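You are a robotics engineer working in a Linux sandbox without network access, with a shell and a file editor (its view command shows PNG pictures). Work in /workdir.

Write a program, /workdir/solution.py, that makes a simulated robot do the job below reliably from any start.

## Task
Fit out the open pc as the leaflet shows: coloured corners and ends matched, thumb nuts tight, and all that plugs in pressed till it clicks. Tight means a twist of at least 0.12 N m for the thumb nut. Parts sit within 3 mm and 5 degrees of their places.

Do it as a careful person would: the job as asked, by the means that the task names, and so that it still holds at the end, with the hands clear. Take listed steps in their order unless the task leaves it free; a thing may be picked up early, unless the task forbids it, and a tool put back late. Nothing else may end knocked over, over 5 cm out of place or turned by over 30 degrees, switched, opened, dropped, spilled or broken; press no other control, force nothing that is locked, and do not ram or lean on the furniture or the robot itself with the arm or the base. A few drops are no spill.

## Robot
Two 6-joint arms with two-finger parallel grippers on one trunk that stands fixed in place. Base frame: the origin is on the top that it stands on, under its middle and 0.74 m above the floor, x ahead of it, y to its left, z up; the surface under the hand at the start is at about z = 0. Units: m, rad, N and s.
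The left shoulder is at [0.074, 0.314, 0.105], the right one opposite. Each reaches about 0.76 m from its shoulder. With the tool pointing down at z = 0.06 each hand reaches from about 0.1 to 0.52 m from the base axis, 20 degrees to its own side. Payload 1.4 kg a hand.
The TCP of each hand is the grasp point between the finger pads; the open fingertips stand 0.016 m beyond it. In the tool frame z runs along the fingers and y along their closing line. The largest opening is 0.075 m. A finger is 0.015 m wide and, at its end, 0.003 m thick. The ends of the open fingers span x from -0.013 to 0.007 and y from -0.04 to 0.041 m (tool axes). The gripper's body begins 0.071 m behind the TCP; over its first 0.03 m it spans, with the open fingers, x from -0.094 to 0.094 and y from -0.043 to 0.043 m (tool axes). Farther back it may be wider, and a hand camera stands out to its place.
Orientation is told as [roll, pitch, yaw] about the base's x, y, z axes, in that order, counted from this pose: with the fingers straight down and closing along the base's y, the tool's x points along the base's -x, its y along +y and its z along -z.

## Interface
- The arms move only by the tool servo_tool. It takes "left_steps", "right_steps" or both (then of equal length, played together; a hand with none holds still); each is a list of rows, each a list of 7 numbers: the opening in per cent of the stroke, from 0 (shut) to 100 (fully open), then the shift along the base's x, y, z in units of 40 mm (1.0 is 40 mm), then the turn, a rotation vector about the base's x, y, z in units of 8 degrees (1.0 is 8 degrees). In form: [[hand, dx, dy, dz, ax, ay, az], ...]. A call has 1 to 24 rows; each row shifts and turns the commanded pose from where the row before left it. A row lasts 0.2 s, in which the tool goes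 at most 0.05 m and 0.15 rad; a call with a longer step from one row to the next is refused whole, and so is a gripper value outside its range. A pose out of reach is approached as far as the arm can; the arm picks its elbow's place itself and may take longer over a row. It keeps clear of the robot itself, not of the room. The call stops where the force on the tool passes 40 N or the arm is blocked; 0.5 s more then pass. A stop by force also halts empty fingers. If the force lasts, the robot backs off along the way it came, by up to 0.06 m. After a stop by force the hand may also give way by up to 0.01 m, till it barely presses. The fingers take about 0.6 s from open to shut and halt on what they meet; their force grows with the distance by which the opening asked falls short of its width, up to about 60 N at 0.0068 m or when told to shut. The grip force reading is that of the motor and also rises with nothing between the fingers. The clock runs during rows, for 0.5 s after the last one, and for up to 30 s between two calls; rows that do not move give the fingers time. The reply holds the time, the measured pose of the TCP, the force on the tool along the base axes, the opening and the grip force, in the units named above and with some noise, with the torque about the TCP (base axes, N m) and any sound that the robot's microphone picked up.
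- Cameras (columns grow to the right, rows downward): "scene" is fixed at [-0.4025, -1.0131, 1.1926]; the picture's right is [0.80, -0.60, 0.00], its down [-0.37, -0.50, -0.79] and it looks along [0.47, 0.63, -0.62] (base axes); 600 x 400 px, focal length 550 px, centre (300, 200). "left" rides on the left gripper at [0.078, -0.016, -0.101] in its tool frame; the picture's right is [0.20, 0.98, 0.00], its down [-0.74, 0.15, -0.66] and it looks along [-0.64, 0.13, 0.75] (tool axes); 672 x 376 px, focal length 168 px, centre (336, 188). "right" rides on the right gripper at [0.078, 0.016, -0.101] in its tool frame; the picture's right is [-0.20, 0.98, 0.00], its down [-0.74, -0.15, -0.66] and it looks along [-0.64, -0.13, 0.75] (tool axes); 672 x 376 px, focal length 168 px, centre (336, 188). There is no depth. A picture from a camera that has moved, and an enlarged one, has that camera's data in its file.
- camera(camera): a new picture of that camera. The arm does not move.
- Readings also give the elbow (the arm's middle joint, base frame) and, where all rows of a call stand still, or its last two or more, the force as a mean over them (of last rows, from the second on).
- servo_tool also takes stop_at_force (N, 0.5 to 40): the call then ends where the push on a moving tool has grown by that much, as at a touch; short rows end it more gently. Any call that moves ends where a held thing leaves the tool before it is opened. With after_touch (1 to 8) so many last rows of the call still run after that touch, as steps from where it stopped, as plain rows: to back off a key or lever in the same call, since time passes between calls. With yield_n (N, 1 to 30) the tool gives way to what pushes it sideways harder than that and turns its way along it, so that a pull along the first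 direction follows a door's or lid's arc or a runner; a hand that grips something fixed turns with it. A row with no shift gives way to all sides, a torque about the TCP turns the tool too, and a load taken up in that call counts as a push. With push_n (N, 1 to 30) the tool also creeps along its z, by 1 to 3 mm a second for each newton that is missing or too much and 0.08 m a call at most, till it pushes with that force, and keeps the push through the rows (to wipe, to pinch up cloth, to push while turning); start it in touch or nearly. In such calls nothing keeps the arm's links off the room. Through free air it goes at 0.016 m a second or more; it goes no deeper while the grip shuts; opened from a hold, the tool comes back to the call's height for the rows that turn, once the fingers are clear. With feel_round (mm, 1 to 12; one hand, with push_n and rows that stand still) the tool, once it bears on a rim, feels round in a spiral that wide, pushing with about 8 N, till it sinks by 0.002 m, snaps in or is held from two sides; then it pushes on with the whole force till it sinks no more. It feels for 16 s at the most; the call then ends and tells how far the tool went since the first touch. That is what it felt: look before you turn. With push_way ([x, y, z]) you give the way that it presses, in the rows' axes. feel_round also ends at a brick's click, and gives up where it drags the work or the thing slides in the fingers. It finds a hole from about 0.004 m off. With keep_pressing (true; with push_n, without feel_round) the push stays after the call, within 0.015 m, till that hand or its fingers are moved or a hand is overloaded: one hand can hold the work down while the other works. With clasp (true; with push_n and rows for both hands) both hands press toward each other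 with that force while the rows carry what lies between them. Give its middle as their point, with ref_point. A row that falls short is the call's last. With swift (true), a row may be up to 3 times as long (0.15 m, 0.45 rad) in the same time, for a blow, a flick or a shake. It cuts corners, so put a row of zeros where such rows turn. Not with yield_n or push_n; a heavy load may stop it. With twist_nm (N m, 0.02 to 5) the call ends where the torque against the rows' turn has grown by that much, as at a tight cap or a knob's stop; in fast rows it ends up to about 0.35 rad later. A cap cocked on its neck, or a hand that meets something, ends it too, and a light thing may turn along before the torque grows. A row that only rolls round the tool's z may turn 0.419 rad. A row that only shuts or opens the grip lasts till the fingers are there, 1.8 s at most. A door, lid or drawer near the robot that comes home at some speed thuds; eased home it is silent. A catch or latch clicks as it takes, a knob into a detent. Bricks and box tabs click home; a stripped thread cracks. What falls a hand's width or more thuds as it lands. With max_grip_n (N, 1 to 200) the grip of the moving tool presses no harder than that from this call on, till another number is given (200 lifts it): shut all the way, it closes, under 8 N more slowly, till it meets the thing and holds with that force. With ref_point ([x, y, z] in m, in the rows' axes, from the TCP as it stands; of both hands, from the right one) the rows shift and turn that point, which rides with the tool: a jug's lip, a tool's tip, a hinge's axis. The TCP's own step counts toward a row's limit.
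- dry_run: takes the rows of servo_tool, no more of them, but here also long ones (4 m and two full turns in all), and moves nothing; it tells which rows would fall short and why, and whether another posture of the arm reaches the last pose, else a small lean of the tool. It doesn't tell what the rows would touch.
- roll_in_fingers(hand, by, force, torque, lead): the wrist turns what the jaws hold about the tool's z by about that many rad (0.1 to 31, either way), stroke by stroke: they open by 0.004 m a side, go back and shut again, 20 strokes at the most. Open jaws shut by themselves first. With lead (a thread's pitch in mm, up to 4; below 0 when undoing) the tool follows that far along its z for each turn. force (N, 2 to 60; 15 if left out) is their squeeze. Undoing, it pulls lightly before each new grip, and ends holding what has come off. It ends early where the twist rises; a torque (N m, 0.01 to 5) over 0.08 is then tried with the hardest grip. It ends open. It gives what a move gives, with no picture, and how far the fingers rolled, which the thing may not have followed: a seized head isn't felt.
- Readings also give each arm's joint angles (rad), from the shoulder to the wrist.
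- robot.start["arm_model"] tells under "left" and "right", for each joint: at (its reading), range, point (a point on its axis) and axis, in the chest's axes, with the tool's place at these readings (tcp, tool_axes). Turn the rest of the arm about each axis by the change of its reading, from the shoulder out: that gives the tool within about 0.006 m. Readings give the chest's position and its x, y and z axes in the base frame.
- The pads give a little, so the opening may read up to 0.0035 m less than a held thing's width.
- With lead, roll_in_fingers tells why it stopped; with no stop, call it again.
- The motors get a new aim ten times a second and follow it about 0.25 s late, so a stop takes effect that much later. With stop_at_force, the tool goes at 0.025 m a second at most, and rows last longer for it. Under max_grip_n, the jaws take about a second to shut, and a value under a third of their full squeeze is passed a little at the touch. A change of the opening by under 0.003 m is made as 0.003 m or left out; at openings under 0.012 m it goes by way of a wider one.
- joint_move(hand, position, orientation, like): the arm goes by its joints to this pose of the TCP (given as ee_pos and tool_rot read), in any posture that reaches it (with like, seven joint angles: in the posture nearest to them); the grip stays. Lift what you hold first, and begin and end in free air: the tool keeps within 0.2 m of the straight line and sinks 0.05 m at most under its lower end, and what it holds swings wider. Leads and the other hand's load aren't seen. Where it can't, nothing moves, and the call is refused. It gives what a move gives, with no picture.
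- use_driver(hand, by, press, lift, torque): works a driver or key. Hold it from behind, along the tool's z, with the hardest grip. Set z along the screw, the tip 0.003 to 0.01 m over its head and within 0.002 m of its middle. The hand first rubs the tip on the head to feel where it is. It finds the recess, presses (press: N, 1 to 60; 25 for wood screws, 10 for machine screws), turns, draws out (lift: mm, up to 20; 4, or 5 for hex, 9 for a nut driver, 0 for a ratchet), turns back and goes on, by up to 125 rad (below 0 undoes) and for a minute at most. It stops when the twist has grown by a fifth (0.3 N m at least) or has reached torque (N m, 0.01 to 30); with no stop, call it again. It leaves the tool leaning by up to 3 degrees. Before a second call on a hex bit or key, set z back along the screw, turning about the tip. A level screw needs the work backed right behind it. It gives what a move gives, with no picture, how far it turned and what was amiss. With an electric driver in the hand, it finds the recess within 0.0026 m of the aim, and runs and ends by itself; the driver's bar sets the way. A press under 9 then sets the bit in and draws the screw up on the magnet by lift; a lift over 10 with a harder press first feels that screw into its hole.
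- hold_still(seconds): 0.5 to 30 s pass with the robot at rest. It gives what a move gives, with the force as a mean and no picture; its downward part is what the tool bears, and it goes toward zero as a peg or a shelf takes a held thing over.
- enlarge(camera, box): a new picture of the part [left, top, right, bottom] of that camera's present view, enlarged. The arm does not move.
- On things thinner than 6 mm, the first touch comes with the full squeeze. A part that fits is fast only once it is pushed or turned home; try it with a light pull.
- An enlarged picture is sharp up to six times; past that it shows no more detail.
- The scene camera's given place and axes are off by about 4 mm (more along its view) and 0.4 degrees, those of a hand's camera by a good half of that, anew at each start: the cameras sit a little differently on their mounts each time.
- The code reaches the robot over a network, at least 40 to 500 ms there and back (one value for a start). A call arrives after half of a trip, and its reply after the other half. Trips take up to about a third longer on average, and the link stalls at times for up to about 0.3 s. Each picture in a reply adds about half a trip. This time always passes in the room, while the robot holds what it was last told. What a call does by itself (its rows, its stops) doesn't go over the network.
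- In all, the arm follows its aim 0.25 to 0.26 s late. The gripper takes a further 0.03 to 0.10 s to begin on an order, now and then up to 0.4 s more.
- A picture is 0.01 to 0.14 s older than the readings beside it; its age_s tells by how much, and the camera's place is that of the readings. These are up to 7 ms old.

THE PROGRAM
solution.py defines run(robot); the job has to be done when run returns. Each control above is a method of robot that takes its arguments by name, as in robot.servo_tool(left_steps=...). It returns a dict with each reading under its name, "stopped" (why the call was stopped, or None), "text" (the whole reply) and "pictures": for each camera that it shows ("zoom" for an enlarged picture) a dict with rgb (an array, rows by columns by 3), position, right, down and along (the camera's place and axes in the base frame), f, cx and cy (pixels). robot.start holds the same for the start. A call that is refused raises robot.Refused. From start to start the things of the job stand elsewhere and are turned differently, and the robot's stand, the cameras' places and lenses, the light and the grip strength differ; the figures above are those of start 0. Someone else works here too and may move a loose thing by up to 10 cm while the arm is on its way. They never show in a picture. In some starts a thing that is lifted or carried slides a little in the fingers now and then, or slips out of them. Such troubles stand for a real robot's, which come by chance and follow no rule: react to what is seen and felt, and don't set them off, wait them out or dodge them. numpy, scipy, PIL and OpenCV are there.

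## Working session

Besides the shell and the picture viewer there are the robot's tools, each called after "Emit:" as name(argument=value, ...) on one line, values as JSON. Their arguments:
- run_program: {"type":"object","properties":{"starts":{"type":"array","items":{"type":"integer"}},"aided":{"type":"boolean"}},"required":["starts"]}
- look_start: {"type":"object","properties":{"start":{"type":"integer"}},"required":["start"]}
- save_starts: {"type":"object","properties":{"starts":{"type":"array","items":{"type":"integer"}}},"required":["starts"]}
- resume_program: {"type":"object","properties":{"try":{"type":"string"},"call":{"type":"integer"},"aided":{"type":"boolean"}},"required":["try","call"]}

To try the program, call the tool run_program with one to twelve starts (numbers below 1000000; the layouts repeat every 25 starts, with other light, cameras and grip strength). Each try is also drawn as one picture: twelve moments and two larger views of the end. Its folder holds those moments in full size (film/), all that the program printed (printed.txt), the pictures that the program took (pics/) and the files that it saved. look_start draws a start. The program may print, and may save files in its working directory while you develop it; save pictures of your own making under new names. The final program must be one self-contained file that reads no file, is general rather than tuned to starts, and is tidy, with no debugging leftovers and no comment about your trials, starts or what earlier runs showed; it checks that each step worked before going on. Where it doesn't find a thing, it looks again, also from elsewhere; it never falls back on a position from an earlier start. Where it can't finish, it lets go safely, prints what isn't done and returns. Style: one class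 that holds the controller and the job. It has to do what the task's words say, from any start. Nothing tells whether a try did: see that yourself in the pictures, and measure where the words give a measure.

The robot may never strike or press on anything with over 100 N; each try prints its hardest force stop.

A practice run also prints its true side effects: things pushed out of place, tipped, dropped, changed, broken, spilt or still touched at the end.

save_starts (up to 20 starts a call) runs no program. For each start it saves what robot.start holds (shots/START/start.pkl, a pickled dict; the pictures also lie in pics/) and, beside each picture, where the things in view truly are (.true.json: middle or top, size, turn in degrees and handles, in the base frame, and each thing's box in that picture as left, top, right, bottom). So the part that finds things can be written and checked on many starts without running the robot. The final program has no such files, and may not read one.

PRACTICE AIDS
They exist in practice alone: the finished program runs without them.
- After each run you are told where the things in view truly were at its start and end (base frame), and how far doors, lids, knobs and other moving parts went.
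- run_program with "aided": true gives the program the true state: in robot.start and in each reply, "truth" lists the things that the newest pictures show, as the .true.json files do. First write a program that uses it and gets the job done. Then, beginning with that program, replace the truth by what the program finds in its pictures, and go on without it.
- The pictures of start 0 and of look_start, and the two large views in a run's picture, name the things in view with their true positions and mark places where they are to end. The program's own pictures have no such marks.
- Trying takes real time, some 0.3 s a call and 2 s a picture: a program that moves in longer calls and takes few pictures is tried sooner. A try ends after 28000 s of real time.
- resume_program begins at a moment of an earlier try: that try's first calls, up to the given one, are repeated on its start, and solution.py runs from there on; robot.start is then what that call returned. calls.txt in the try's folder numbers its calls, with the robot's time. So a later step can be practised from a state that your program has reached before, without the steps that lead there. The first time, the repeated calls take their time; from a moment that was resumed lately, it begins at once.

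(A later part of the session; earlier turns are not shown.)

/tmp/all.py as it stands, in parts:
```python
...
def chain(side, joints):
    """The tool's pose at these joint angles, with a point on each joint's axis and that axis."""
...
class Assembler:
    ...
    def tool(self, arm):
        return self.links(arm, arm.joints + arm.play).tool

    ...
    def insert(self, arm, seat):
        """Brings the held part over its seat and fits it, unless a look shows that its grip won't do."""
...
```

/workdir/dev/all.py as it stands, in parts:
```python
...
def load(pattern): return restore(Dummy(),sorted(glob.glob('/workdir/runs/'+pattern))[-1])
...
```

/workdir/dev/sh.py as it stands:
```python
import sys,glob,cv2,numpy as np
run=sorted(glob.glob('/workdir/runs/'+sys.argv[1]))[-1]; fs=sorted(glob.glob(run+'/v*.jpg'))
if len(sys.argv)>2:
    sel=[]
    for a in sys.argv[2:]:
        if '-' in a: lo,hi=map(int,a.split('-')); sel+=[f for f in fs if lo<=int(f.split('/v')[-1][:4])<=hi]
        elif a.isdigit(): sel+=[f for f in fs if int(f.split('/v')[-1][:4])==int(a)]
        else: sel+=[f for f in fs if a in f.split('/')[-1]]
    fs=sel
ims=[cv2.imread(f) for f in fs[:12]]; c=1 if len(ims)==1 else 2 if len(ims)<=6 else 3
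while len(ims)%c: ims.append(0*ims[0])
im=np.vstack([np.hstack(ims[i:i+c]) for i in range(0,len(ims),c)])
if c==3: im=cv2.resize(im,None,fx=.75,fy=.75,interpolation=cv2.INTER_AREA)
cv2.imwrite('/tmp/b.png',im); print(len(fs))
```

```bash
cd /workdir; sed -n 1,40p runs/039_start0/log.txt | cut -c1-220; echo; grep -h "inspect" runs/039_*/log.txt runs/038_*/log.txt | cut -c1-130 | awk '{print}' | head -70
```

```text
== 0.0 processor
[8] plan processor holds [10, 13] ends [1.  1.7] cost 1.5 left insert
[13] inspect processor found 0.61 look 0.61 [-0.1  0.1 -0.1  3.3 -0.4 -1.8] at [263.4 -84.2  21. ] rivals 0.67 0.70 0.68
[24] load processor views 1 found 0.73 width 36.2 [ 0.1 -0.3 -0.2 -0.5 -0.6 -0.8]
[24] plan processor holds [1] ends [1.  1.7] cost 1.1 left insert
[30]    register left found 0.41 [0.2 0.2 0. ] [ 1.1 -0.9  0.1]
[31]    register right found 0.48 [-0.   0.  -0.1] [-0.1  0.  -0.3]
[31] load processor views 2 found 0.46 width 36.2 [ 0.  -0.1 -0.  -0.   0.   0. ]
[33]    register left found 0.38 [0.2 0.2 0. ] [ 1.  -0.9 -0.3]
[34]    register right found 0.48 [-0.1  0.  -0.1] [-0.  -0.  -0.4]
[34] load processor views 2 found 0.45 width 36.2 [-0.   0.   0.   0.  -0.  -0.1]
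[44] touch [ 0.2 -0.4 -0.3  0.3 -0.2 -1. ] F [-0.9 -0.3  7. ] 
[45]    register left found 0.39 [ 0.3  0.1 -0. ] [ 1.3 -0.8  0.9]
[46]    register right found 0.49 [-0.1  0.1 -0. ] [-0.6 -0.2 -0.8]
[46] load processor views 2 found 0.42 width 36.2 [-0.1  0.1 -0.1  0.  -0.  -0. ]
[46]   seen [ 0.4 -0.4 -0.2  0.6 -0.1  0.3] height 0.6 peck [0. 0.]
[47]    press 8 moved [-2.4  0.2 -0.3] F [ 3.  -2.2  7.9]
[47] pressed 8 F [ 3.  -2.2  7.9] silent
[51]    register left found 0.41 [0.2 0.2 0.1] [ 1.  -1.  -0.1]
[52]    register right found 0.48 [-0.1  0.1 -0.1] [-0.7 -0.3 -0.8]
[52] seated processor views 2 found 0.50 [ 0.4 -0.2 -0.5 -0.   0.1  0.2]
== 1.0 large heat sink
[52] plan large heat sink holds [8, 24] ends [0.3 1.4] cost 1.2 left insert
[58] inspect large heat sink found 0.54 look 0.56 [ 0.2  0.1  0.  -3.   1.1  4.7] at [ 409.5 -109.6    2.9] rivals 0.32
Trying again: the large heat sink could not be got at.
[67] plan large heat sink holds [7, 24] ends [0.3 1.4] cost 1.9 left insert
[71] inspect large heat sink found 0.66 look 0.47 [ 0.2  0.2  0.5 -0.  -3.3  2. ] at [ 409.5 -106.2    2. ] rivals 0.25
[84] load large heat sink views 1 found 0.69 width 55.5 [ 0.1 -0.3 -0.1 -1.8 -0.5 -1.7]
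[84] plan large heat sink holds [1] ends [0.4 1.4] cost 0.8 left insert
[85] STOPPED stopped in row 4 (left hand): the held thing left the tool; the commanded pose is now the measured one
Trying again: the large heat sink slipped out of the fingers.
[105] look_for large heat sink 4 [412.5 -83.8   0. ] up [0. 0. 1.] merit 0.43
[105] plan large heat sink holds [10, 24] ends [0.6 1.4] cost 1.8 left insert
[112] inspect large heat sink found 0.52 look 0.58 [-9.6 -1.8 -2.3 -1.7 -3.1 -1.8] at [412.9 -80.3  -1.8] rivals 0.29 0.28 0.26 0.95 0.33
[112] plan large heat sink holds [6, 24] ends [0.4 2.1] cost 2.0 left insert
[117] inspect large heat sink found 0.45 look 0.56 [ 0.4  0.2  0.1 -1.9 -1.8 -3.4] at [413.7 -77.5   3.3] rivals 0.32 0.35 0.24 0.78 0.20
[130] load large heat sink views 1 found 0.57 width 55.9 [-1.3  0.2 -0.1 -0.5 -1.1  4.9]
[130] plan large heat sink holds [1] ends [0.4 1.9] cost 1.5 left insert
[136]    register left found 0.37 [ 0.   0.2 -0.1] [ 0.1 -1.  -0.5]
[137]    register right found 0.37 [0.2 0.2 0.5] [-1.1  0.6 -0.3]

[13] inspect processor found 0.61 look 0.61 [-0.1  0.1 -0.1  3.3 -0.4 -1.8] at [263.4 -84.2  21. ] rivals 0.67 0.70 0.68
[58] inspect large heat sink found 0.54 look 0.56 [ 0.2  0.1  0.  -3.   1.1  4.7] at [ 409.5 -109.6    2.9] rivals 0.32
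[71] inspect large heat sink found 0.66 look 0.47 [ 0.2  0.2  0.5 -0.  -3.3  2. ] at [ 409.5 -106.2    2. ] rivals 0.25
[112] inspect large heat sink found 0.52 look 0.58 [-9.6 -1.8 -2.3 -1.7 -3.1 -1.8] at [412.9 -80.3  -1.8] rivals 0.29 0.28 0.26 0.
[117] inspect large heat sink found 0.45 look 0.56 [ 0.4  0.2  0.1 -1.9 -1.8 -3.4] at [413.7 -77.5   3.3] rivals 0.32 0.35 0.24 0.
[176] inspect thumb nut found 0.65 look 0.50 [-0.5  2.   0.2 -1.5 -1.1 -1.7] at [194.5 122.3   6.4] rivals 0.32
[14] inspect case fan found 0.68 look 0.48 [-0.4 -0.3  0.1 -0.7 -3.   0.7] at [ 229.5 -505.1   10.6] rivals 
[72] inspect disk drive found 0.53 look 0.41 [-0.2  0.5  0.1 -3.7  1.8  1.8] at [386.7 132.4  11.3] rivals 0.30
[165] inspect disk drive found 0.57 look 0.39 [-0.1  0.6  0.1 -4.9  1.8  3.1] at [432.7 120.3  11.8] rivals 0.35
[170] inspect disk drive found 0.55 look 0.43 [ 0.1  1.  -0.  -1.   0.4  3.1] at [433.1 120.7  11.1] rivals 0.34
[14] inspect case fan found 0.58 look 0.42 [-0.1 -0.5  0.3  1.2  1.8  2.9] at [ 267.9 -158.5   10.9] rivals 
[72] inspect network card found 0.31 look 0.19 [174.1   2.4 -30.6  23.2  13.9  62.9] at [392.2 470.9  39.4] rivals 0.00 0.00 0.00 
[84] inspect network card found 0.00 look 0.00 [0. 0. 0. 0. 0. 0.] at [392.2 470.9  39.4] rivals 0.00 0.00 0.00 0.00
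[109] inspect network card found 0.56 look 0.51 [ 0.8  5.6 -2.  -2.7  1.   1.9] at [453.5 466.9  15.8] rivals 0.05 1.02 0.08 0.22 
[123] inspect network card found 0.64 look 0.58 [-6.1 -0.6  6.6 -1.9 -0.1  2.3] at [504.1 464.8  12.6] rivals 0.14 0.59 0.09 0.17 
[127] inspect network card found 0.68 look 0.58 [-0.1 -0.1  0.2  1.4 -0.   0.4] at [503.7 464.7  12.9] rivals 0.05 0.55 0.06 0.21 
[14] inspect thumb nut found 0.48 look 0.64 [-0.2 -0.4  0.2  0.9  2.   1.2] at [678.4 100.2   4.6] rivals 0.14
[32] inspect thumb nut found 0.51 look 0.67 [ -3.2  -0.    0.4  -1.2  -0.4 -11. ] at [647.5 100.4   5.4] rivals 0.07 1.00
[37] inspect thumb nut found 0.50 look 0.65 [ 0.4 -0.9 -3.1  1.8  1.8  0.4] at [646.7  98.6   3.6] rivals 0.13
[56] inspect thumb nut found 0.52 look 0.63 [  8.4  -0.   -0.9  -3.4   3.8 -30.6] at [643.5 103.6   5.4] rivals 0.06 1.00
[122] inspect processor found 0.58 look 0.57 [-0.2 -0.   0.5  3.6 -2.4  3.9] at [270.8 -92.7  23.9] rivals 0.69 0.73 0.72
[167] inspect large heat sink found 0.45 look 0.47 [ 0.3 -0.5 -0.2  0.6  2.6  2. ] at [102.   80.1   2. ] rivals 0.45
[212] inspect thumb nut found 0.53 look 0.57 [ 0.9 -1.  -0.6  1.3 -1.3  0.1] at [117.9 -67.3   4.1] rivals 0.23
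[14] inspect graphics card found 0.41 look 0.31 [-0.9 -6.3  0.9  2.5 -3.3 -2.9] at [546.9 140.4  16.6] rivals 0.70 0.90
[20] inspect graphics card found 0.45 look 0.33 [ 3.5  2.7 -3.7  2.3 -3.9 -0.6] at [547.3 136.6  17.1] rivals 0.81 1.00
[24] inspect graphics card found 0.40 look 0.38 [-3.8 -2.   2.9 -1.4 -0.3 -0.1] at [547.4 136.4  15.7] rivals 0.53 1.02
[29] inspect graphics card found 0.41 look 0.38 [ 0.4  0.3 -1.1  0.7  0.9 -1.1] at [548.5 137.3  15.5] rivals 0.70 0.91
[47] inspect graphics card found 0.49 look 0.44 [10.5  0.  -0.  -0.  -3.2 25.8] at [543.1 410.1  14.8] rivals 0.06 1.00
[51] inspect graphics card found 0.55 look 0.41 [-0.3 -1.1  0.1 -0.   0.2  0.8] at [542.3 410.2  14.8] rivals 0.32
[13] inspect graphics card found 0.63 look 0.44 [ 0.7 -0.2 -0.7  1.1  3.2  0.9] at [524.  496.2  15.9] rivals 0.40
[125] inspect processor found 0.48 look 0.60 [-0.2  0.2  0.8  2.7  1.3  2.4] at [ 164.2 -176.7   22.4] rivals 0.60 0.63 0.63
[192] inspect large heat sink found 0.59 look 0.55 [ 0.   0.1  0.1  0.9  0.7 -2.3] at [ 421.7 -226.8   -2.3] rivals 0.28
[246] inspect thumb nut found 0.01 look 0.00 [-0.7  0.  -0.   0.1  3.7  0.4] at [ 447.9 -100.7    5.3] rivals 0.02 1.00
[270] inspect thumb nut found 0.46 look 0.42 [ 0.   0.9 -1.7 -0.6  0.2 -5.7] at [177.2  37.9   5.3] rivals 0.11
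[273] inspect thumb nut found 0.47 look 0.39 [ 0.1 -0.4 -1.  -0.9 -0.   2.5] at [177.   40.3   6.5] rivals 0.05 1.01
[13] inspect thumb nut found 0.45 look 0.44 [-1.3  1.3  0.8 -0.8  0.1 -3. ] at [ 151.7 -410.5    5.9] rivals 0.24
[31] inspect thumb nut found 0.55 look 0.53 [-0.9  0.3 -1.1 -0.2 -2.1  0.6] at [ 150.7 -412.5    5.7] rivals 0.49
[46] inspect thumb nut found 0.49 look 0.52 [ 35.2  -0.   -3.9  -2.5  21.7 -22.6] at [ 124.5 -428.2    5.4] rivals 0.05 1.00
[50] inspect thumb nut found 0.59 look 0.57 [-0.3 -0.4 -0.   1.1 -0.  -2.1] at [ 124.2 -426.2    4. ] rivals 0.39
[32] inspect thumb nut found 0.40 look 0.35 [ 0.2  0.9 -0.1 -0.7  5.1 -1.4] at [144.1 307.8   5.9] rivals 0.46 1.00
[179] inspect thumb nut found 0.21 look 0.13 [-5.7  0.4 -0.1  1.2  7.9 -4.3] at [ 332.1 -112.2   15.1] rivals 0.40 1.00
[123] inspect processor found 0.56 look 0.64 [-0.4  0.  -0.7  0.7 -2.3  2.6] at [ 264.6 -155.6   22.6] rivals 0.63 0.65 0.65
[173] inspect large heat sink found 0.59 look 0.52 [-0.1  0.2  0.1 -2.2 -0.3 -0.9] at [ 415.7 -194.3   -0.9] rivals 0.31
[235] inspect thumb nut found 0.38 look 0.39 [-0.2 -5.   0.7  0.6 -0.2 -4.2] at [ 352.4 -142.3   12.3] rivals 0.16 0.99
[14] inspect graphics card found 0.58 look 0.35 [-1.  -0.6 -1.7  0.7 -0.9 -0.8] at [485.2 143.2  15.5] rivals 0.18
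[34] inspect graphics card found 0.49 look 0.39 [ 1.8  0.6  0.7 -0.5 -2.1  0.5] at [488.7 -28.2  14.3] rivals 0.23
[40] inspect graphics card found 0.55 look 0.49 [-0.5  0.7 -0.2 -1.1  3.1 -0.6] at [488.2 -31.3  13.7] rivals 0.21
[70] inspect graphics card found 0.54 look 0.45 [ 0.3  0.4 -0.3 -1.  -1.  -0.6] at [487.6 -30.2  13.8] rivals 0.24
[13] inspect processor found 0.51 look 0.59 [-0.3  0.1 -0.2  3.3 -0.  -1.4] at [263.5 -83.9  21.4] rivals 0.61 0.61 0.63
[63] inspect large heat sink found 0.65 look 0.61 [ 0.4  0.4  0.2 -2.9 -0.4  4.5] at [ 409.4 -108.1    2.8] rivals 0.26
[111] inspect thumb nut found 0.68 look 0.54 [-0.  -0.7  7.9 -1.3 -0.5 -2.3] at [195.1 122.9   6.1] rivals 0.40
[13] inspect processor found 0.61 look 0.54 [ 0.  -0.1  0.  -1.1  1.   7. ] at [ 243.8 -399.9   21.1] rivals 0.71 0.77 0.77
[16] inspect processor found 0.58 look 0.55 [-0.1 -0.1 -0.1 -0.9  0.3  1.1] at [ 243.8 -399.7   21.1] rivals 0.72 0.78 0.75
[67] inspect large heat sink found 0.52 look 0.60 [ 0.3 -0.4  0.3 -0.9  0.3  0.7] at [ 125.5 -417.1    1.5] rivals 0.29
[124] inspect thumb nut found 0.52 look 0.57 [-0.  -3.2  5.2  1.  -0.9 -0.3] at [ 309.8 -396.7   13.5] rivals 0.17
[146] inspect thumb nut found 0.50 look 0.50 [ 3.2 -8.9 27.2  4.9  0.1 -0.7] at [175.4  -0.6   6.9] rivals 0.33
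[151] inspect thumb nut found 0.50 look 0.54 [ 0.1 -0.7  5.9 -1.3  1.7 -0.3] at [ 311.6 -396.5   14.4] rivals 0.10
[14] inspect small heat sink found 0.57 look 0.56 [ 0.5 -0.1  0.  -2.7  2.   3.5] at [ 437.9 -128.2    3.5] rivals 0.22
[17] inspect small heat sink found 0.55 look 0.56 [ 0.6 -0.1  0.1 -0.2 -4.2  3. ] at [ 438.8 -127.7    3. ] rivals 0.23
[13] inspect large heat sink found 0.58 look 0.58 [-0.2 -0.2  0.3 -0.4 -0.1  1.1] at [401.4 150.4   1.1] rivals 0.22
[73] inspect red cooler fan found 0.76 look 0.52 [-0.1  0.2  0.2  0.4 -0.1  1.8] at [394.1  11.7   1.9] rivals 
[13] inspect case fan found 0.60 look 0.44 [ 0.2 -0.5  0.1  0.1  1.2  1.2] at [ 268.6 -262.1    9.2] rivals 
[111] inspect graphics card found 0.65 look 0.39 [ 0.2  0.8 -1.  -1.1  1.4  2. ] at [485.9 142.9  13.7] rivals 0.51
[127] inspect graphics card found 0.59 look 0.35 [ 0.1  0.8 -0.6 -0.3 -0.1  0.5] at [486.6 142.5  14.5] rivals 0.49
[165] inspect graphics card found 0.62 look 0.43 [-0.1  0.3 -1.2 -0.3  2.8 -0.7] at [486.1 142.5  14.5] rivals 0.31 0.11 0.19
[18] inspect case fan found 0.63 look 0.46 [-0.1  0.1 -0.3 -1.   0.3  0.6] at [ 235.  -158.2    8.6] rivals 
[84] inspect power supply found 0.67 look 0.40 [-0.3  0.2 -0.1  0.1  0.5 -1.3] at [ 613.7 -149.4   -1.3] rivals 
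[123] inspect power supply found 0.65 look 0.39 [ 0.3 -0.   0.5 -2.5  2.   0.2] at [ 593.6 -126.4    0.2] rivals 0.35 0.81 0.33 0.
[13] inspect memory module found 0.55 look 0.41 [-0.3  0.6  0.1 -0.  -1.7  1.1] at [309.9 424.6  10.7] rivals 0.39 0.77
[67] inspect memory module found 0.57 look 0.44 [-0.3  0.2  0.   0.6 -2.5 -0.6] at [265.6 422.5  10.9] rivals 0.36 0.65
```

```bash
cd /workdir; cat src/d_vision2.py
```

```text
# ---------------------------------------------------------------- finding shapes

PROBES = 40
SEARCH_ORDER = ["red", "blue", "green", "metal", "slate", "black", "yellow"]
DIRECTIONS = np.array([(math.sqrt(1 - z * z) * math.cos(2.4 * k), math.sqrt(1 - z * z) * math.sin(2.4 * k), z)
                       for k, z in enumerate(np.linspace(-0.99, 0.99, 80))])


def pixel_grid(size, step):
    return np.stack(np.meshgrid(*[np.arange(step / 2, n, step) for n in size]), -1)


def template(shape, direction):
    """What a shape shows from one side: points on its faces, just outside it, and on and along its edges."""
    if direction not in shape.templates:
        extent = length(shape.high - shape.low)
        distance = max(0.3, 1.5 * extent)
        camera = pose(axes_from(-DIRECTIONS[direction], [1, 2, 3]), shape.middle + distance * DIRECTIONS[direction])
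        view = Record(f=260 * distance / extent, centre=np.full(2, 150.0), size=np.full(2, 300))
        scene = [(shape, inverse(camera))]
        pixels = pixel_grid(view.size, 5).reshape(-1, 2)
        hit = cast(view, scene, pixels)
        painted = np.nonzero(hit.paint)[0]
        painted = painted[np.argsort(hit.paint[painted], kind="stable")]
        weights = np.cumsum(np.bincount(hit.paint)[hit.paint[painted]] ** -0.55)
        faces = painted[np.searchsorted(weights, (np.arange(PROBES) + 0.5) / PROBES * weights[-1])]
        marks = outline(view, scene, 400, 3.0)
        pick = lambda among: among[np.linspace(0, len(among) - 1, PROBES).astype(int)]
        beyond = cast(view, scene, np.concatenate([marks.pixels + k * marks.across for k in (-3, 3)])).thing < 0
        rim = pick(np.nonzero(beyond)[0])
        rim, outward = rim % len(marks.edge), np.where(rim < len(marks.edge), -1, 1)[:, None]
        edges = np.r_[rim[::2], pick(np.arange(len(marks.edge)))[::2]]
        along = unit(np.diff(shape.ends[marks.edge[edges]], axis=1)[:, 0])
        shape.templates[direction] = (
            np.r_[apply(camera, rays(view, pixels[faces]) * hit.depth[faces, None]),
                  marks.local[rim] + (3 * MM + 0.02 * extent) * outward * marks.across[rim] @ camera[:3, :2].T,
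                  marks.local[edges], marks.local[edges] + MM * along].astype(np.float32),
            np.r_[hit.paint[faces], marks.paints[rim].max(1)])
    return shape.templates[direction]


def sketch(view, step=2):
    """A coarse version of a view: its tones, the run of its edges, and the depth of what is known in it."""
    tone = tones(cv2.GaussianBlur(view.rgb, (0, 0), 0.4 * step).astype(np.float32), view.white)
    dx, dy = (cv2.Sobel(tone, -1, *order, scale=step / 16) for order in ((1, 0), (0, 1)))
    xx, yy, xy = (dx * dx).sum(2), (dy * dy).sum(2), (dx * dy).sum(2)
    field = np.dstack([yy - xx, -2 * xy, xx + yy]) / (xx + yy + 0.04 ** 2)[..., None]
    size = view.size // step
    tone, field = (cv2.resize(image, tuple(size), interpolation=cv2.INTER_AREA) for image in (tone, field))
    spread = cv2.GaussianBlur(field, (0, 0), 1.6)
    layers = np.dstack([tone, spread[..., :2] / (spread[..., 2:] + 0.12), np.full(size[::-1], 9, np.float32)])
    plain = (likeness(tone, PAINT_NAMES.index("table")) > 0.5) & (field[..., 2] < 0.25)
    return Record(pose=view.pose, f=view.f / step, centre=view.centre / step, size=size, plain=plain,
                  odd=~plain, layers=layers.astype(np.float16))


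def cover(view, scene):
    """Enters known things into a sketch's depth, and strikes the pixels that have their colours off the odd ones."""
    pixels = pixel_grid(view.size, 2)
    hit = cast(view, [(shape, inverse(view.pose) @ frame) for shape, frame in scene], pixels.reshape(-1, 2))
    depth = np.minimum(hit.depth, 9).reshape(pixels.shape[:2]).astype(np.float32)
    depth = cv2.resize(depth, tuple(view.size), interpolation=cv2.INTER_NEAREST)
    paints = cv2.resize(np.uint8(hit.paint.reshape(pixels.shape[:2])), tuple(view.size), interpolation=cv2.INTER_NEAREST)
    front = cv2.dilate(np.uint8(depth < view.layers[..., 5]), np.ones((5, 5))) > 0
    for paint in np.unique(hit.paint[hit.thing >= 0]):
        near = view.odd & front & (cv2.dilate(np.uint8((paints == paint) & (depth < 9)), np.ones((5, 5))) > 0)
        view.odd[near] = likeness(view.layers[near].astype(np.float32), paint) < 0.45
    view.layers[..., 5] = np.minimum(view.layers[..., 5], depth)


def read_layers(view, local):
    """A sketch's layers behind points in the camera's axes, their pixels, and whether they show."""
    pixels = local[..., :2] / np.maximum(local[..., 2:], np.float32(1e-3)) * np.float32(view.f) + np.float32(view.centre)
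    column, row = (np.clip(pixels[..., k], 0, view.size[k] - 1).astype(np.int32) for k in (0, 1))
    values = view.layers.reshape(-1, 6).take(row * view.size[0] + column, 0).astype(np.float32)
    inside = (np.abs(pixels[..., 0] - column) < 1) & (np.abs(pixels[..., 1] - row) < 1)
    return values, pixels, inside & (local[..., 2] < values[..., 5] + 0.008) & (local[..., 2] > 0.02)


def resemblance(views, shape, frames, most=4):
    """How well the shape at each of these poses matches the best placed sketches, from 0 to 1."""
    middles = apply(frames, shape.middle)
    corners = apply(frames, shape.middle + 0.3 * (shape.high - shape.low) * [[1, 1, 1], [1, -1, 1], [-1, 1, 1], [-1, -1, 1]])
    worth = np.zeros((len(views), len(frames)))
    for k, view in enumerate(views):
        local = apply(inverse(view.pose), corners)
        steep = unit(view.pose[:3, 3] - middles)[:, Z]
        worth[k] = read_layers(view, local)[2].mean(1) * np.minimum(view.f / np.abs(local[:, 0, Z]) / 600, 1) * (0.4 + steep)
    worth *= worth >= np.sort(worth, 0)[-min(most, len(views))]
    total, weight = np.zeros(len(frames)), np.full(len(frames), 0.15)
    for view, own in zip(views, worth):
        chosen = np.nonzero(own > 0.1)[0]
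        if len(chosen) == 0:
            continue
        seen = (inverse(view.pose) @ frames[chosen]).astype(np.float32)
        sides, index = np.unique(((inverse(seen)[:, :3, 3] - shape.middle) @ DIRECTIONS.T).argmax(1), return_inverse=True)
        points, paints = (np.array(column)[index] for column in zip(*[template(shape, side) for side in sides]))
        values, pixels, shows = read_layers(view, apply(seen, points))
        face, rim, edge, ahead = (slice(k * PROBES, (k + 1) * PROBES) for k in range(4))
        like = likeness(values[:, :2 * PROBES], paints)
        dx, dy = np.moveaxis(pixels[:, ahead] - pixels[:, edge], -1, 0)
        run = (values[:, edge, 3] * (dx * dx - dy * dy) + values[:, edge, 4] * 2 * dx * dy) / (dx * dx + dy * dy + 1e-9)
        spill = like[:, rim] * (1 - likeness(np.zeros(3), paints[:, rim]))
        colour, spill, run = ((value * shows[:, part]).sum(1) / (shows[:, part].sum(1) + 2)
                              for value, part in ((like[:, face], face), (spill, rim), (run, edge)))
        share = own[chosen] * shows.mean(1)
        total[chosen] += share * colour ** 1.5 * (1 - 0.7 * spill) * (0.2 + np.maximum(run, -0.1))
        weight[chosen] += share
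    return total / weight


def hints(views, paint, allowed, random, count):
    """Rays through pixels of this paint that nothing known explains and that end at allowed places."""
    eyes, ways = [], []
    for view in views:
        rows, columns = np.nonzero(view.odd)
        like = likeness(view.layers[rows, columns].astype(np.float32), paint) > 0.6
        rows, columns = rows[like], columns[like]
        pixels = np.c_[columns, rows][random.permutation(len(rows))[:3000]] + 0.5
        pixels = pixels[allowed(on_level(view, pixels, 0.02))]
        ways.append(rays(view, pixels) @ view.pose[:3, :3].T)
        eyes.append(np.tile(view.pose[:3, 3], (len(pixels), 1)))
    eyes, ways = np.concatenate(eyes), np.concatenate(ways)
    chosen = random.integers(len(eyes), size=count) if len(eyes) else []
    return eyes[chosen], ways[chosen]


def thin_out(frames, costs, points, count, apart):
    """Indices of the cheapest poses, no two of which put these points in nearly the same places."""
    left, kept = cheapest(costs)[:1500], []
    ends = apply(frames, points)
    while len(left) and len(kept) < count:
        kept.append(left[0])
        left = left[length(ends[left] - ends[left[0]]).max(1) > apart]
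    return np.array(kept, int)


def search(views, kind, allowed, random, tries=6000):
    """Poses at which the sketches may show this kind of thing, with their scores, the best first."""
    shape, frames = kind.shape, []
    for paint in kind.marks:
        eyes, ways = hints(views, PAINT_NAMES.index(paint), allowed, random, tries * max(kind.leans, 1) // len(kind.marks))
        own = skin([s for s in shape.solids if PAINT_NAMES[s.paint] == paint], 4 * MM)
        turn = spin(Z, random.uniform(-math.pi, math.pi, len(eyes))) @ random.choice(kind.rests, len(eyes))
        lean = random.normal(size=(len(eyes), 3)) * random.choice([(0,), (0.12,), (0.05, 0.15, 0.45)][kind.leans], (len(eyes), 1))
        turn = exp_rot(lean) @ turn if len(eyes) else turn
        floor = (shape.bulk[0].points @ turn[:, Z].T).min(0) - random.choice(kind.heights, len(eyes)) * MM
        marks = np.einsum("nij,nj->ni", turn, random.choice(own, len(eyes)))
        ends = eyes + ways * ((marks[:, Z] - floor - eyes[:, Z]) / np.minimum(ways[:, Z], -1e-3))[:, None]
        frames.append(pose(turn, ends - marks))
    frames = np.concatenate(frames)
    frames = frames[allowed(apply(frames, shape.middle))]
    if len(frames) == 0:
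        return frames, np.zeros(0)
    scores = resemblance(views, shape, frames, 3)
    size = length(shape.high - shape.low)
    for keep, brood, sway in ((150, 8, 1), (80, 12, 0.8), (50, 16, 0.6), (30, 20, 0.45), (20, 24, 0.3), (16, 24, 0.2)):
        best = thin_out(frames, -scores, [shape.low, shape.high], keep, 0.008 + 0.2 * size * sway)
        parents = np.repeat(frames[best], brood, 0)
        steps = random.normal(size=(len(parents), 6)) * sway * (random.random((len(parents), 6)) < 0.6)
        turn = exp_rot(steps[:, :3] * [0.15 * kind.leans, 0.15 * kind.leans, 0.2]) @ parents[:, :3, :3]
        middles = apply(parents, shape.middle) + steps[:, 3:] * (0.003 + 0.04 * size) * [1, 1, 0.5]
        young = pose(turn, middles - turn @ shape.middle)
        young[:, Z, 3] -= apply(young, shape.bulk[0].points)[..., Z].min(1) - np.clip(
            apply(young, shape.bulk[0].points)[..., Z].min(1), -2 * MM, (max(kind.heights) + 2) * MM)
        frames = np.r_[frames[best], young[allowed(middles)]]
        scores = resemblance(views, shape, frames)
    best = thin_out(frames, -scores, [shape.low, shape.high], 30, 0.008)
    return frames[best], scores[best]


def about(frame, spread):
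    """The covariance of a step in a frame's own axes, from that of a step of its parent."""
    back = frame[:3, :3].T
    carry = np.block([[back, np.zeros((3, 3))], [-back @ np.cross(np.eye(3), frame[:3, 3]), back]])
    return carry @ spread @ carry.T


def resting(frame, point, degrees, millimetres):
    """The covariance of a step in a frame's own axes, from spreads in the room's axes at a point of it."""
    return about(pose(frame[:3, :3], -frame[:3, :3] @ point), doubt(degrees, millimetres))


def turned(frame, point, angle):
    """The frame turned about the upright line through one of its points."""
    pivot = pose(position=apply(frame, point))
    return pivot @ pose(spin(Z, angle)) @ inverse(pivot) @ frame


def mistakable(kind, frame):
    """The poses for which this one is easily taken: the same thing turned round, or after a fall turned over."""
    shape = kind.shape
    if kind.leans > 1 and not kind.round:
        sides = [np.delete(shape.high - shape.low, axis) for axis in (X, Y, Z)]
        turns = [spin(axis, k * math.pi / 2) for axis in (X, Y, Z) for k in (1, 2, 3)
                 if k == 2 or sides[axis].max() < 1.4 * sides[axis].min()]
        return [frame @ pose(turn, shape.middle - turn @ shape.middle) for turn in turns]
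    marked = np.concatenate([s.points for s in shape.solids if PAINT_NAMES[s.paint] == kind.marks[0]])
    pivots = [shape.middle] + [(marked.min(0) + marked.max(0)) / 2] * int(shape.high[X] > 0.06)
    return [turned(frame, pivot, k * math.pi / 2) for pivot in pivots for k in kind.doubles]


def weigh(views, kind, guess, others, millimetres=4):
    """Fits a thing to each of the views that show it best; gives the mean pose and how well it fits."""
    shape = kind.shape
    middle = apply(guess, shape.middle)
    points = apply(guess, shape.skin[::len(shape.skin) // 24 + 1])
    worth = [read_layers(view.sketch, apply(inverse(view.pose), points))[2].mean() ** 2
             * min(1.5, view.f / length(middle - view.pose[:3, 3]) / 1000) for view in views]
    lean = 4 if kind.leans else 0.7
    spread = resting(guess, shape.middle, [lean, lean, 4], [millimetres, millimetres, 2.5])
    floor = resting(guess, shape.middle, 0.5, 2.0 if len(views) > 1 else 0.05)
    total, pull, found, weight = np.linalg.inv(spread) / 9, np.zeros(6), 0, 0.2
    for k in np.argsort(worth)[::-1][:3]:
        if worth[k] > 0.15:
            result = fit([views[k]], shape, guess, spread, others, 3, 200)
            weights = root(result.information, floor)
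            information = weights.T @ weights * result.found
            total, pull = total + information, pull + information @ gap(guess, result.pose)
            found, weight = found + worth[k] * result.found, weight + worth[k]
    frame = nudged(guess, np.linalg.solve(total, pull))
    look = resemblance([view.sketch for view in views], shape, frame[None])[0]
    return Record(pose=frame, found=found / weight, look=look, merit=found / weight * math.sqrt(max(look, 0)))


def plausible(shape, frame, things):
    """Whether a shape rests on the table or on one of the things, and lies inside none of them."""
    points = apply(frame, shape.middle + 0.6 * (shape.skin - shape.middle))
    corners = apply(frame, shape.skin)
    rests = corners[:, Z].min() < 5 * MM
    for thing in things:
        if length(apply(thing.pose, thing.shape.middle) - points[0]) < 0.3:
            back = inverse(thing.pose)
            margin = 2 * MM if thing.kind and len(thing.kind.seats) else -MM
            if (room_beside(thing.shape.solids, apply(back, points)) < margin).mean() > 0.25:
                return False
            rests |= room_beside(thing.shape.bulk, apply(back, corners)).min() < 6 * MM
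    return bool(rests)


def detect(views, kind, allowed, things, random, likely=(), doubted=()):
    """The likeliest thing of this kind that the views show and that is none of the known things, or None.

    What shows in the likely poses counts for more, and what shows at the doubted places for less."""
    scene, sightings = [(thing.shape, thing.pose) for thing in things], []
    marked = [(apply(frame, kind.shape.middle), 1.6) for frame in likely] + [(place, 0.8) for place in doubted]

    def consider(frames, count):
        for frame in itertools.islice((f for f in frames if plausible(kind.shape, f, things)), count):
            seen = weigh(views, kind, frame, scene)
            seen.pose = bedded(kind, seen.pose)
            middle = apply(seen.pose, kind.shape.middle)
            seen.merit *= math.prod(worth for place, worth in marked if length(middle - place) < 0.015)
            sightings.extend([seen] * plausible(kind.shape, seen.pose, things))
        sightings.sort(key=lambda seen: -seen.merit)

    for k in range(3):
        tried = np.array([apply(seen.pose, kind.shape.middle) for seen in sightings] + [9 * UP])
        fresh = lambda points: allowed(points) & (length(points[:, None] - tried).min(1) > 0.04)
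        consider(search([view.sketch for view in views], kind, fresh, random)[0], 5)
        consider(likely, 0 if k else len(likely))
        if sightings and sightings[0].merit > 0.33:
            break
    if sightings:
        consider(mistakable(kind, sightings[0].pose), 12)
    return sightings[0] if sightings and sightings[0].merit > 0.1 else None


def clutter(views, places):
    """How high things stand at these places that are neither the bare table nor known."""
    heights, standing = np.zeros(len(places)), np.arange(len(places))
    masks = [(cv2.erode(np.uint8(view.layers[..., 5] > 1), np.ones((5, 5))) > 0,
              cv2.erode(np.uint8(view.plain), np.ones((2, 2))) == 0) for view in views]
    for height in (0.005, 0.025, 0.045, 0.065, 0.085):
        seen, taken = np.zeros((2, len(standing)))
        for view, (unknown, marked) in zip(views, masks):
            local = apply(inverse(view.pose), places[standing] + height * UP)
            _, pixels, shows = read_layers(view, local)
            column, row = np.clip(pixels, 0, view.size - 1).astype(int).T
            weight = shows * unknown[row, column] * np.minimum(1, 0.3 / np.maximum(local[:, Z], 0.01)) ** 2
            seen, taken = seen + weight, taken + weight * marked[row, column]
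        standing = standing[taken > 0.8 * seen + 0.2]
        heights[standing] = height + 0.01
    return heights


def hunt(sketches, shape, guess, spread, random):
    """The poses, as far from a guess as spread allows, at which the sketches best show a shape."""
    scale = np.linalg.cholesky(spread).T
    steps = random.normal(size=(1500, 6)) * 1.2
    for keep, sway in ((60, 0.45), (40, 0.3), (20, 0.2), (10, 0.12), (3, 0)):
        frames = nudged(guess, steps @ scale)
        scores = resemblance(sketches, shape, frames) * np.exp(-0.008 * (steps ** 2).sum(1))
        kept = thin_out(frames, -scores, [shape.low, shape.high], keep, 0.03 * length(shape.high - shape.low))
        steps = np.r_[steps[kept], np.repeat(steps[kept], 14, 0) + random.normal(size=(14 * len(kept), 6)) * sway]
    return frames[kept]


def home_in(views, shape, guess, spread, others, random, enough=0.45, wider=1, clearly=1.1):
    """Fits a shape to the views; where its edges are not found at once, searches for a clearly better pose."""
    fits = [fit(views, shape, guess, spread, others, 5)]
    if fits[0].found >= enough:
        return fits[0]
    coarse, spread = [sketch(view, 4) for view in views], spread * wider ** 2
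    for view, own in zip(views, coarse):
        cover(own, view.own + others)
    fits += [fit(views, shape, frame, spread / 9, others, 5) for frame in hunt(coarse, shape, guess, spread, random)]
    looks = resemblance(coarse, shape, np.array([seen.pose for seen in fits]))
    merits = np.sqrt(np.maximum(looks, 0) + 0.02) * [seen.found for seen in fits]
    merits[0] *= clearly
    return fits[merits.argmax()]


def move_view(view, shift):
    view.pose, view.tool = shift @ view.pose, shift @ view.tool
    view.own = [(view.own[0][0], view.tool)] + view.own[1:]


def register(view, shape, frame, point, others, random):
    """Moves a view's camera so that a known shape shows in it at its pose, most truly near a point."""
    spread = resting(frame, apply(inverse(frame), point), [0.4, 0.4, 0.8], [3, 3, 2])
    seen = home_in([view], shape, frame, spread, others, random, 0.3, 1.5)
    shift = frame @ inverse(seen.pose)
    trace('   register', view.arm.name, 'found %.2f' % seen.found, log_rot(shift[:3, :3]) / DEG, (apply(shift, point) - point) / MM, level=1.5)  #dbg
    move_view(view, shift)
    return seen.found


def bedded(kind, frame, slant=2 * DEG):
    """The pose with its tilt, up to slant, and its height put right, where such a thing would rest near there."""
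    if kind.round:
        frame, slant = frame @ pose(spin(Z, math.atan2(-frame[Z, Y], -frame[Z, X]))), max(slant, 12 * DEG)
    ups, middle = kind.rests[:, Z], apply(frame, kind.shape.middle)
    up = frame[:3, :3] @ ups[(ups @ frame[Z, :3]).argmax()]
    if not kind.leans or up[Z] > math.cos(slant):
        turn = exp_rot(unit(np.cross(up, UP)) * math.acos(min(up[Z], 1))) @ frame[:3, :3]
        frame = pose(turn, middle - turn @ kind.shape.middle)
    lowest = apply(frame, kind.shape.bulk[0].points)[:, Z].min()
    rise = min(np.r_[0, kind.heights] * MM - lowest, key=abs)
    return shifted(frame, rise * UP) if lowest < 0 or abs(rise) < 4 * MM else frame


def aligned(kind, frame, like):
    """Of the poses in which a thing looks the same, the one nearest to like."""
    same = frame @ (kind.turns if len(kind.turns) <= 4 else pose(spin(Z, np.arange(360) * DEG)))
    return same[np.einsum("nij,ij->n", same[:, :3, :3], like[:3, :3]).argmax()]
```

```bash
cd /workdir; grep -n "SLACK =\|^PAD\|^TIP\|^FRICTION\|^STIFFNESS\|MOST_LEAD" src/*.py | head; cat dev/all.py; python3 - <<'E'
import sys; sys.path.insert(0,'dev')
from all import *
import pickle
f=open('runs/039_start0/raw.pk','rb'); R=[]
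while 1:
    try: R.append(pickle.load(f))
    except EOFError: break
np.set_printoptions(precision=1,suppress=True,linewidth=200)
for n,side,aim,j,F,T,l in R:
    if 55<=n<=66 or 70<=n<=82: print(n,side,'aim',chain(side,aim).tool[:3,3]*1e3,'at',chain(side,j).tool[:3,3]*1e3,'F',F,'lead',(aim-j)*1e3)
E
```

```text
src/e_arm.py:6:STIFFNESS = np.array([80, 80, 80, 10, 10, 10])    # N m for each rad by which a joint trails its command
src/e_arm.py:7:MOST_LEAD = np.array([0.19, 0.19, 0.19, 0.32, 0.4, 0.4])    # beyond which the robot takes an arm to be blocked
src/e_arm.py:8:FRICTION = np.array([0.5, 0.9, 1.2, 0.11, 0.08, 0.1])    # N m
src/e_arm.py:14:TIP = 0.016    # from the TCP to the fingertips
src/e_arm.py:15:PAD = np.array([0.0, 0.0, 0.009])    # where the fingers bear on a part
src/e_arm.py:16:SLACK = 0.005    # between each open finger and a part
src/j_plan.py:37:        costs += 15 * np.maximum((lead / MOST_LEAD).max(1) - 0.85, 0) + (2 + kind.force / 6) * (1 + tools[:, Z, Z])
import glob,sys,pickle,json,os,time
exec(compile(''.join(open(f).read() for f in sorted(glob.glob(os.environ.get('SRC','/workdir/src')+'/*.py')))+open('/workdir/exp/dev.py').read(),'/tmp/all.py','exec'))
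open('/tmp/all.py','w').write(''.join(open(f).read() for f in sorted(glob.glob(os.environ.get('SRC','/workdir/src')+'/*.py')))+open('/workdir/exp/dev.py').read())
class Dummy: start=None; Refused=Exception
def load(pattern): return restore(Dummy(),sorted(glob.glob('/workdir/runs/'+pattern))[-1])
def draw(view,scene,most=3000,im=None,gamma=0.7,spacing=3,col=(255,0,255)):
    im=(255*(view.rgb/255.)**gamma).astype(np.uint8) if im is None else im
    for p in outline(view,[(s,inverse(view.pose)@f) for s,f in scene],most,spacing).pixels: im[int(p[1]),int(p[0])]=col
    return im
def grid(ims,cols=3,name='/tmp/b.png',sc=1):
    ims=list(ims)
    while len(ims)%cols: ims.append(0*ims[0])
    im=np.vstack([np.hstack(ims[i:i+cols]) for i in range(0,len(ims),cols)])
    cv2.imwrite(name,(im if sc==1 else cv2.resize(im,None,fx=sc,fy=sc,interpolation=cv2.INTER_AREA))[...,::-1])
def truth(start):
    T=[]
    for f in glob.glob(f'/workdir/shots/{start%25}/pics/*.true.json'):
        T+=[t for t in json.load(open(f))['things'] if not any(u['name']==t['name'] and u['centre']==t['centre'] for u in T)]
    return T
def check(a,start):
    T=truth(start); out=[]; P=[t for t in a.things if t.kind and t.pose is not None]
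    A=[];B=[]
    for t in P:
        c=[u['centre'] for u in T if u['name'].endswith(t.kind.name)]; m=apply(t.pose,t.shape.middle)
        if c and length(np.array(c)-m).min()<.05: A.append(m); B.append(c[length(np.array(c)-m).argmin()])
    A=np.array(A);B=np.array(B); s=least_squares(lambda x:(apply(pose(spin(Z,x[0]),[x[1],x[2],0]),A)-B).ravel(),[0,0,0],loss='soft_l1',f_scale=.003).x; W=pose(spin(Z,s[0]),[s[1],s[2],0])
    for t in a.things:
        if not t.kind: out.append('leaf%s'%np.round((inverse(a.pc.pose)@t.pose)[:2,3]*1e3)); continue
        if t.pose is None: out.append(t.kind.name[:4]+' NONE'); continue
        c=[u['centre'] for u in T if u['name'].endswith(t.kind.name)]; m=apply(W@t.pose,t.shape.middle); e=length(np.array(c)-m).min()*1e3 if c else 999
        if 'holder' in t.kind.name: out.append('%s %d'%(t.kind.name[:4],math.atan2(t.pose[1,0],t.pose[0,0])/DEG)); continue
        if e>7 or t.seen.merit<.15: out.append('%s %.2f %s'%(t.kind.name[:4],t.seen.merit,'%.0f'%e if e<30 else np.round(m*1e3)))
    print(start,' | '.join(out))
def shots(run,lo=0,hi=1e9,name=None):
    f=open(sorted(glob.glob('/workdir/runs/'+run))[-1]+'/views.pk','rb')
    while True:
        try: d=pickle.load(f)
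        except EOFError: return
        if d['n']>hi: return
        if d['n']>=lo and (name is None or d['name']==name): yield d
_ST={}
def unshot(run,d):
    """views, shape name, frame and others of a kept shot"""
    if run not in _ST: _ST[run]=load(run+'/state_*stock.pkl')
    a=CUR[0]=_ST[run]
    for arm,s in zip(a.arms,d['arms']): arm.__dict__.update(s)
    S={'pc':a.pc.shape,'leaflet':leaflet_shape(),**{k.name:k.shape for k in a.kinds+_HK}}
    V=[]
    for v in d['views']:
        v=Record(**v); v.arm=a.arms[v.arm=='right']; v.rgb=cv2.imdecode(v.rgb,1); v.own=a.robot_scene(v.arm,v.tool); V.append(v)
    if len(V)>1: V[1].own[1]=(V[1].own[1][0],V[0].tool)
    return V,[(S[n],f) for n,f in d['others'] if n in S]
_HK=holder_kinds()
55 1 aim [ 406.2 -112.3   68.1] at [ 407.1 -110.4   70.9] F [-7.4  9.4 -3.5] lead [  1.8  18.4 -24.8  11.9  -6.2  -3.2]
56 1 aim [ 406.2 -112.3   68.1] at [ 407.5 -110.7   71.2] F [-2.6  1.9 -1.5] lead [  1.9  16.5 -20.2  10.6  -6.2  -2.1]
57 1 aim [ 404.5 -114.1   65.5] at [ 405.9 -112.6   67.9] F [-2.8  2.  -1.3] lead [  2.4  14.9 -20.1  11.6  -4.9  -4.1]
59 1 aim [ 406.8 -117.3   60.4] at [ 407.9 -116.    62. ] F [-0.9  2.7 -0.6] lead [ 3.5  7.7 -9.   3.9  0.6 -1.4]
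60 1 aim [ 406.7 -119.1   52.5] at [ 406.3 -116.5   48.6] F [ 2.7 -3.1  0.5] lead [  4.    6.8 -27.2   9.8   4.7   1. ]
61 1 aim [ 408.1 -123.1   44.2] at [ 408.6 -121.8   46.8] F [-0.8  0.4  0.6] lead [  3.1  -7.3  25.2 -22.    3.7   7.4]
62 1 aim [ 408.6 -121.8   46.8] at [ 408.9 -120.9   46.2] F [ 1.2 -1.   0.3] lead [ 1.6 -0.5 -0.9 -1.4  0.5  0.2]
63 1 aim [ 409.  -120.2   49.5] at [ 408.3 -119.7   49.1] F [-6.5  7.4 -1.7] lead [ -0.4  20.8 -42.3  24.3  -0.8  -2.8]
65 1 aim [197.7 416.  240. ] at [199.6 416.3 240.4] F [0.5 1.2 3.7] lead [-2.7 -4.4  3.3  3.2  5.4  9.8]
66 -1 aim [ 197.7 -415.6  239.2] at [ 197.8 -415.4  239.2] F [-0.3 -0.2  0.1] lead [-1.6  0.1 -0.  -0.1 -0.3  0.1]
70 1 aim [ 402.9 -124.4   70.3] at [ 402.1 -123.6   70.9] F [-1.9  2.4 -0.4] lead [  1.6  12.8 -21.2   9.9   6.5  -0.8]
72 1 aim [ 403.1 -122.3   61.8] at [ 402.1 -121.9   55.8] F [ 1.3 -3.4  0.6] lead [  1.6  -3.  -15.2  10.    9.5   4. ]
73 1 aim [ 403.3 -121.9   67.2] at [ 402.8 -122.    61.9] F [0.1 0.7 0. ] lead [ 1.9 -8.9 -1.2  2.1 10.   5.8]
74 1 aim [ 403.3 -122.1   59. ] at [ 402.8 -121.5   55.8] F [ 1.3 -2.3  1.2] lead [ 0.3 -9.8  7.8 -7.7  2.2  4.1]
75 1 aim [ 402.8 -122.7   51.5] at [ 402.5 -121.8   48.2] F [ 1.5 -2.7  0.3] lead [-0.2 -8.5  4.8 -6.  -1.7  2.3]
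76 1 aim [ 402.4 -123.1   43.6] at [ 402.1 -121.3   40. ] F [ 2.2 -2.2  0.1] lead [-0.6 -5.6 -2.2 -2.8 -6.7  1.1]
77 1 aim [ 402.1 -123.9   36. ] at [ 402.2 -122.7   35. ] F [-0.7  1.7  0.5] lead [-0.1 -1.4 -0.9 -2.5 -4.8 -0.3]
78 1 aim [ 402.  -123.3   34. ] at [ 402.2 -122.8   33.6] F [ 0.6 -1.  -0.9] lead [-0.5  2.2 -5.9  3.6 -4.2 -1.7]
79 1 aim [ 401.9 -122.6   32.9] at [ 401.8 -122.6   34. ] F [-1.2  2.3  0.1] lead [-1.1  0.7  2.6 -3.8 -3.6 -3. ]
80 1 aim [ 402.  -122.2   31.4] at [ 402.8 -122.5   33.3] F [ 0.3 -1.1  0.7] lead [  0.2  -4.   14.4 -10.5  -2.9  -4.3]
81 1 aim [ 401.8 -121.4   30.5] at [ 401.9 -121.9   30. ] F [ 0.4 -2.7  1. ] lead [-0.7 -7.2 12.  -8.8 -1.9 -5.8]
82 1 aim [ 401.8 -121.4   30.5] at [ 401.8 -121.7   30. ] F [ 0.2 -1.   0.9] lead [-1.3 -4.5  6.3 -4.4 -3.8 -2.7]
```

```bash
cd /workdir; python3 dev/sh.py runs/039_start0 58 71 84 112 117 130
```

```text
Traceback (most recent call last):
  File "/workdir/dev/sh.py", line 2, in <module>
    run=sorted(glob.glob('/workdir/runs/'+sys.argv[1]))[-1]; fs=sorted(glob.glob(run+'/v*.jpg'))
        ~~~~~~~~~~~~~~~~~~~~~~~~~~~~~~~~~~~~~~~~~~~~~~~^^^^
IndexError: list index out of range
```

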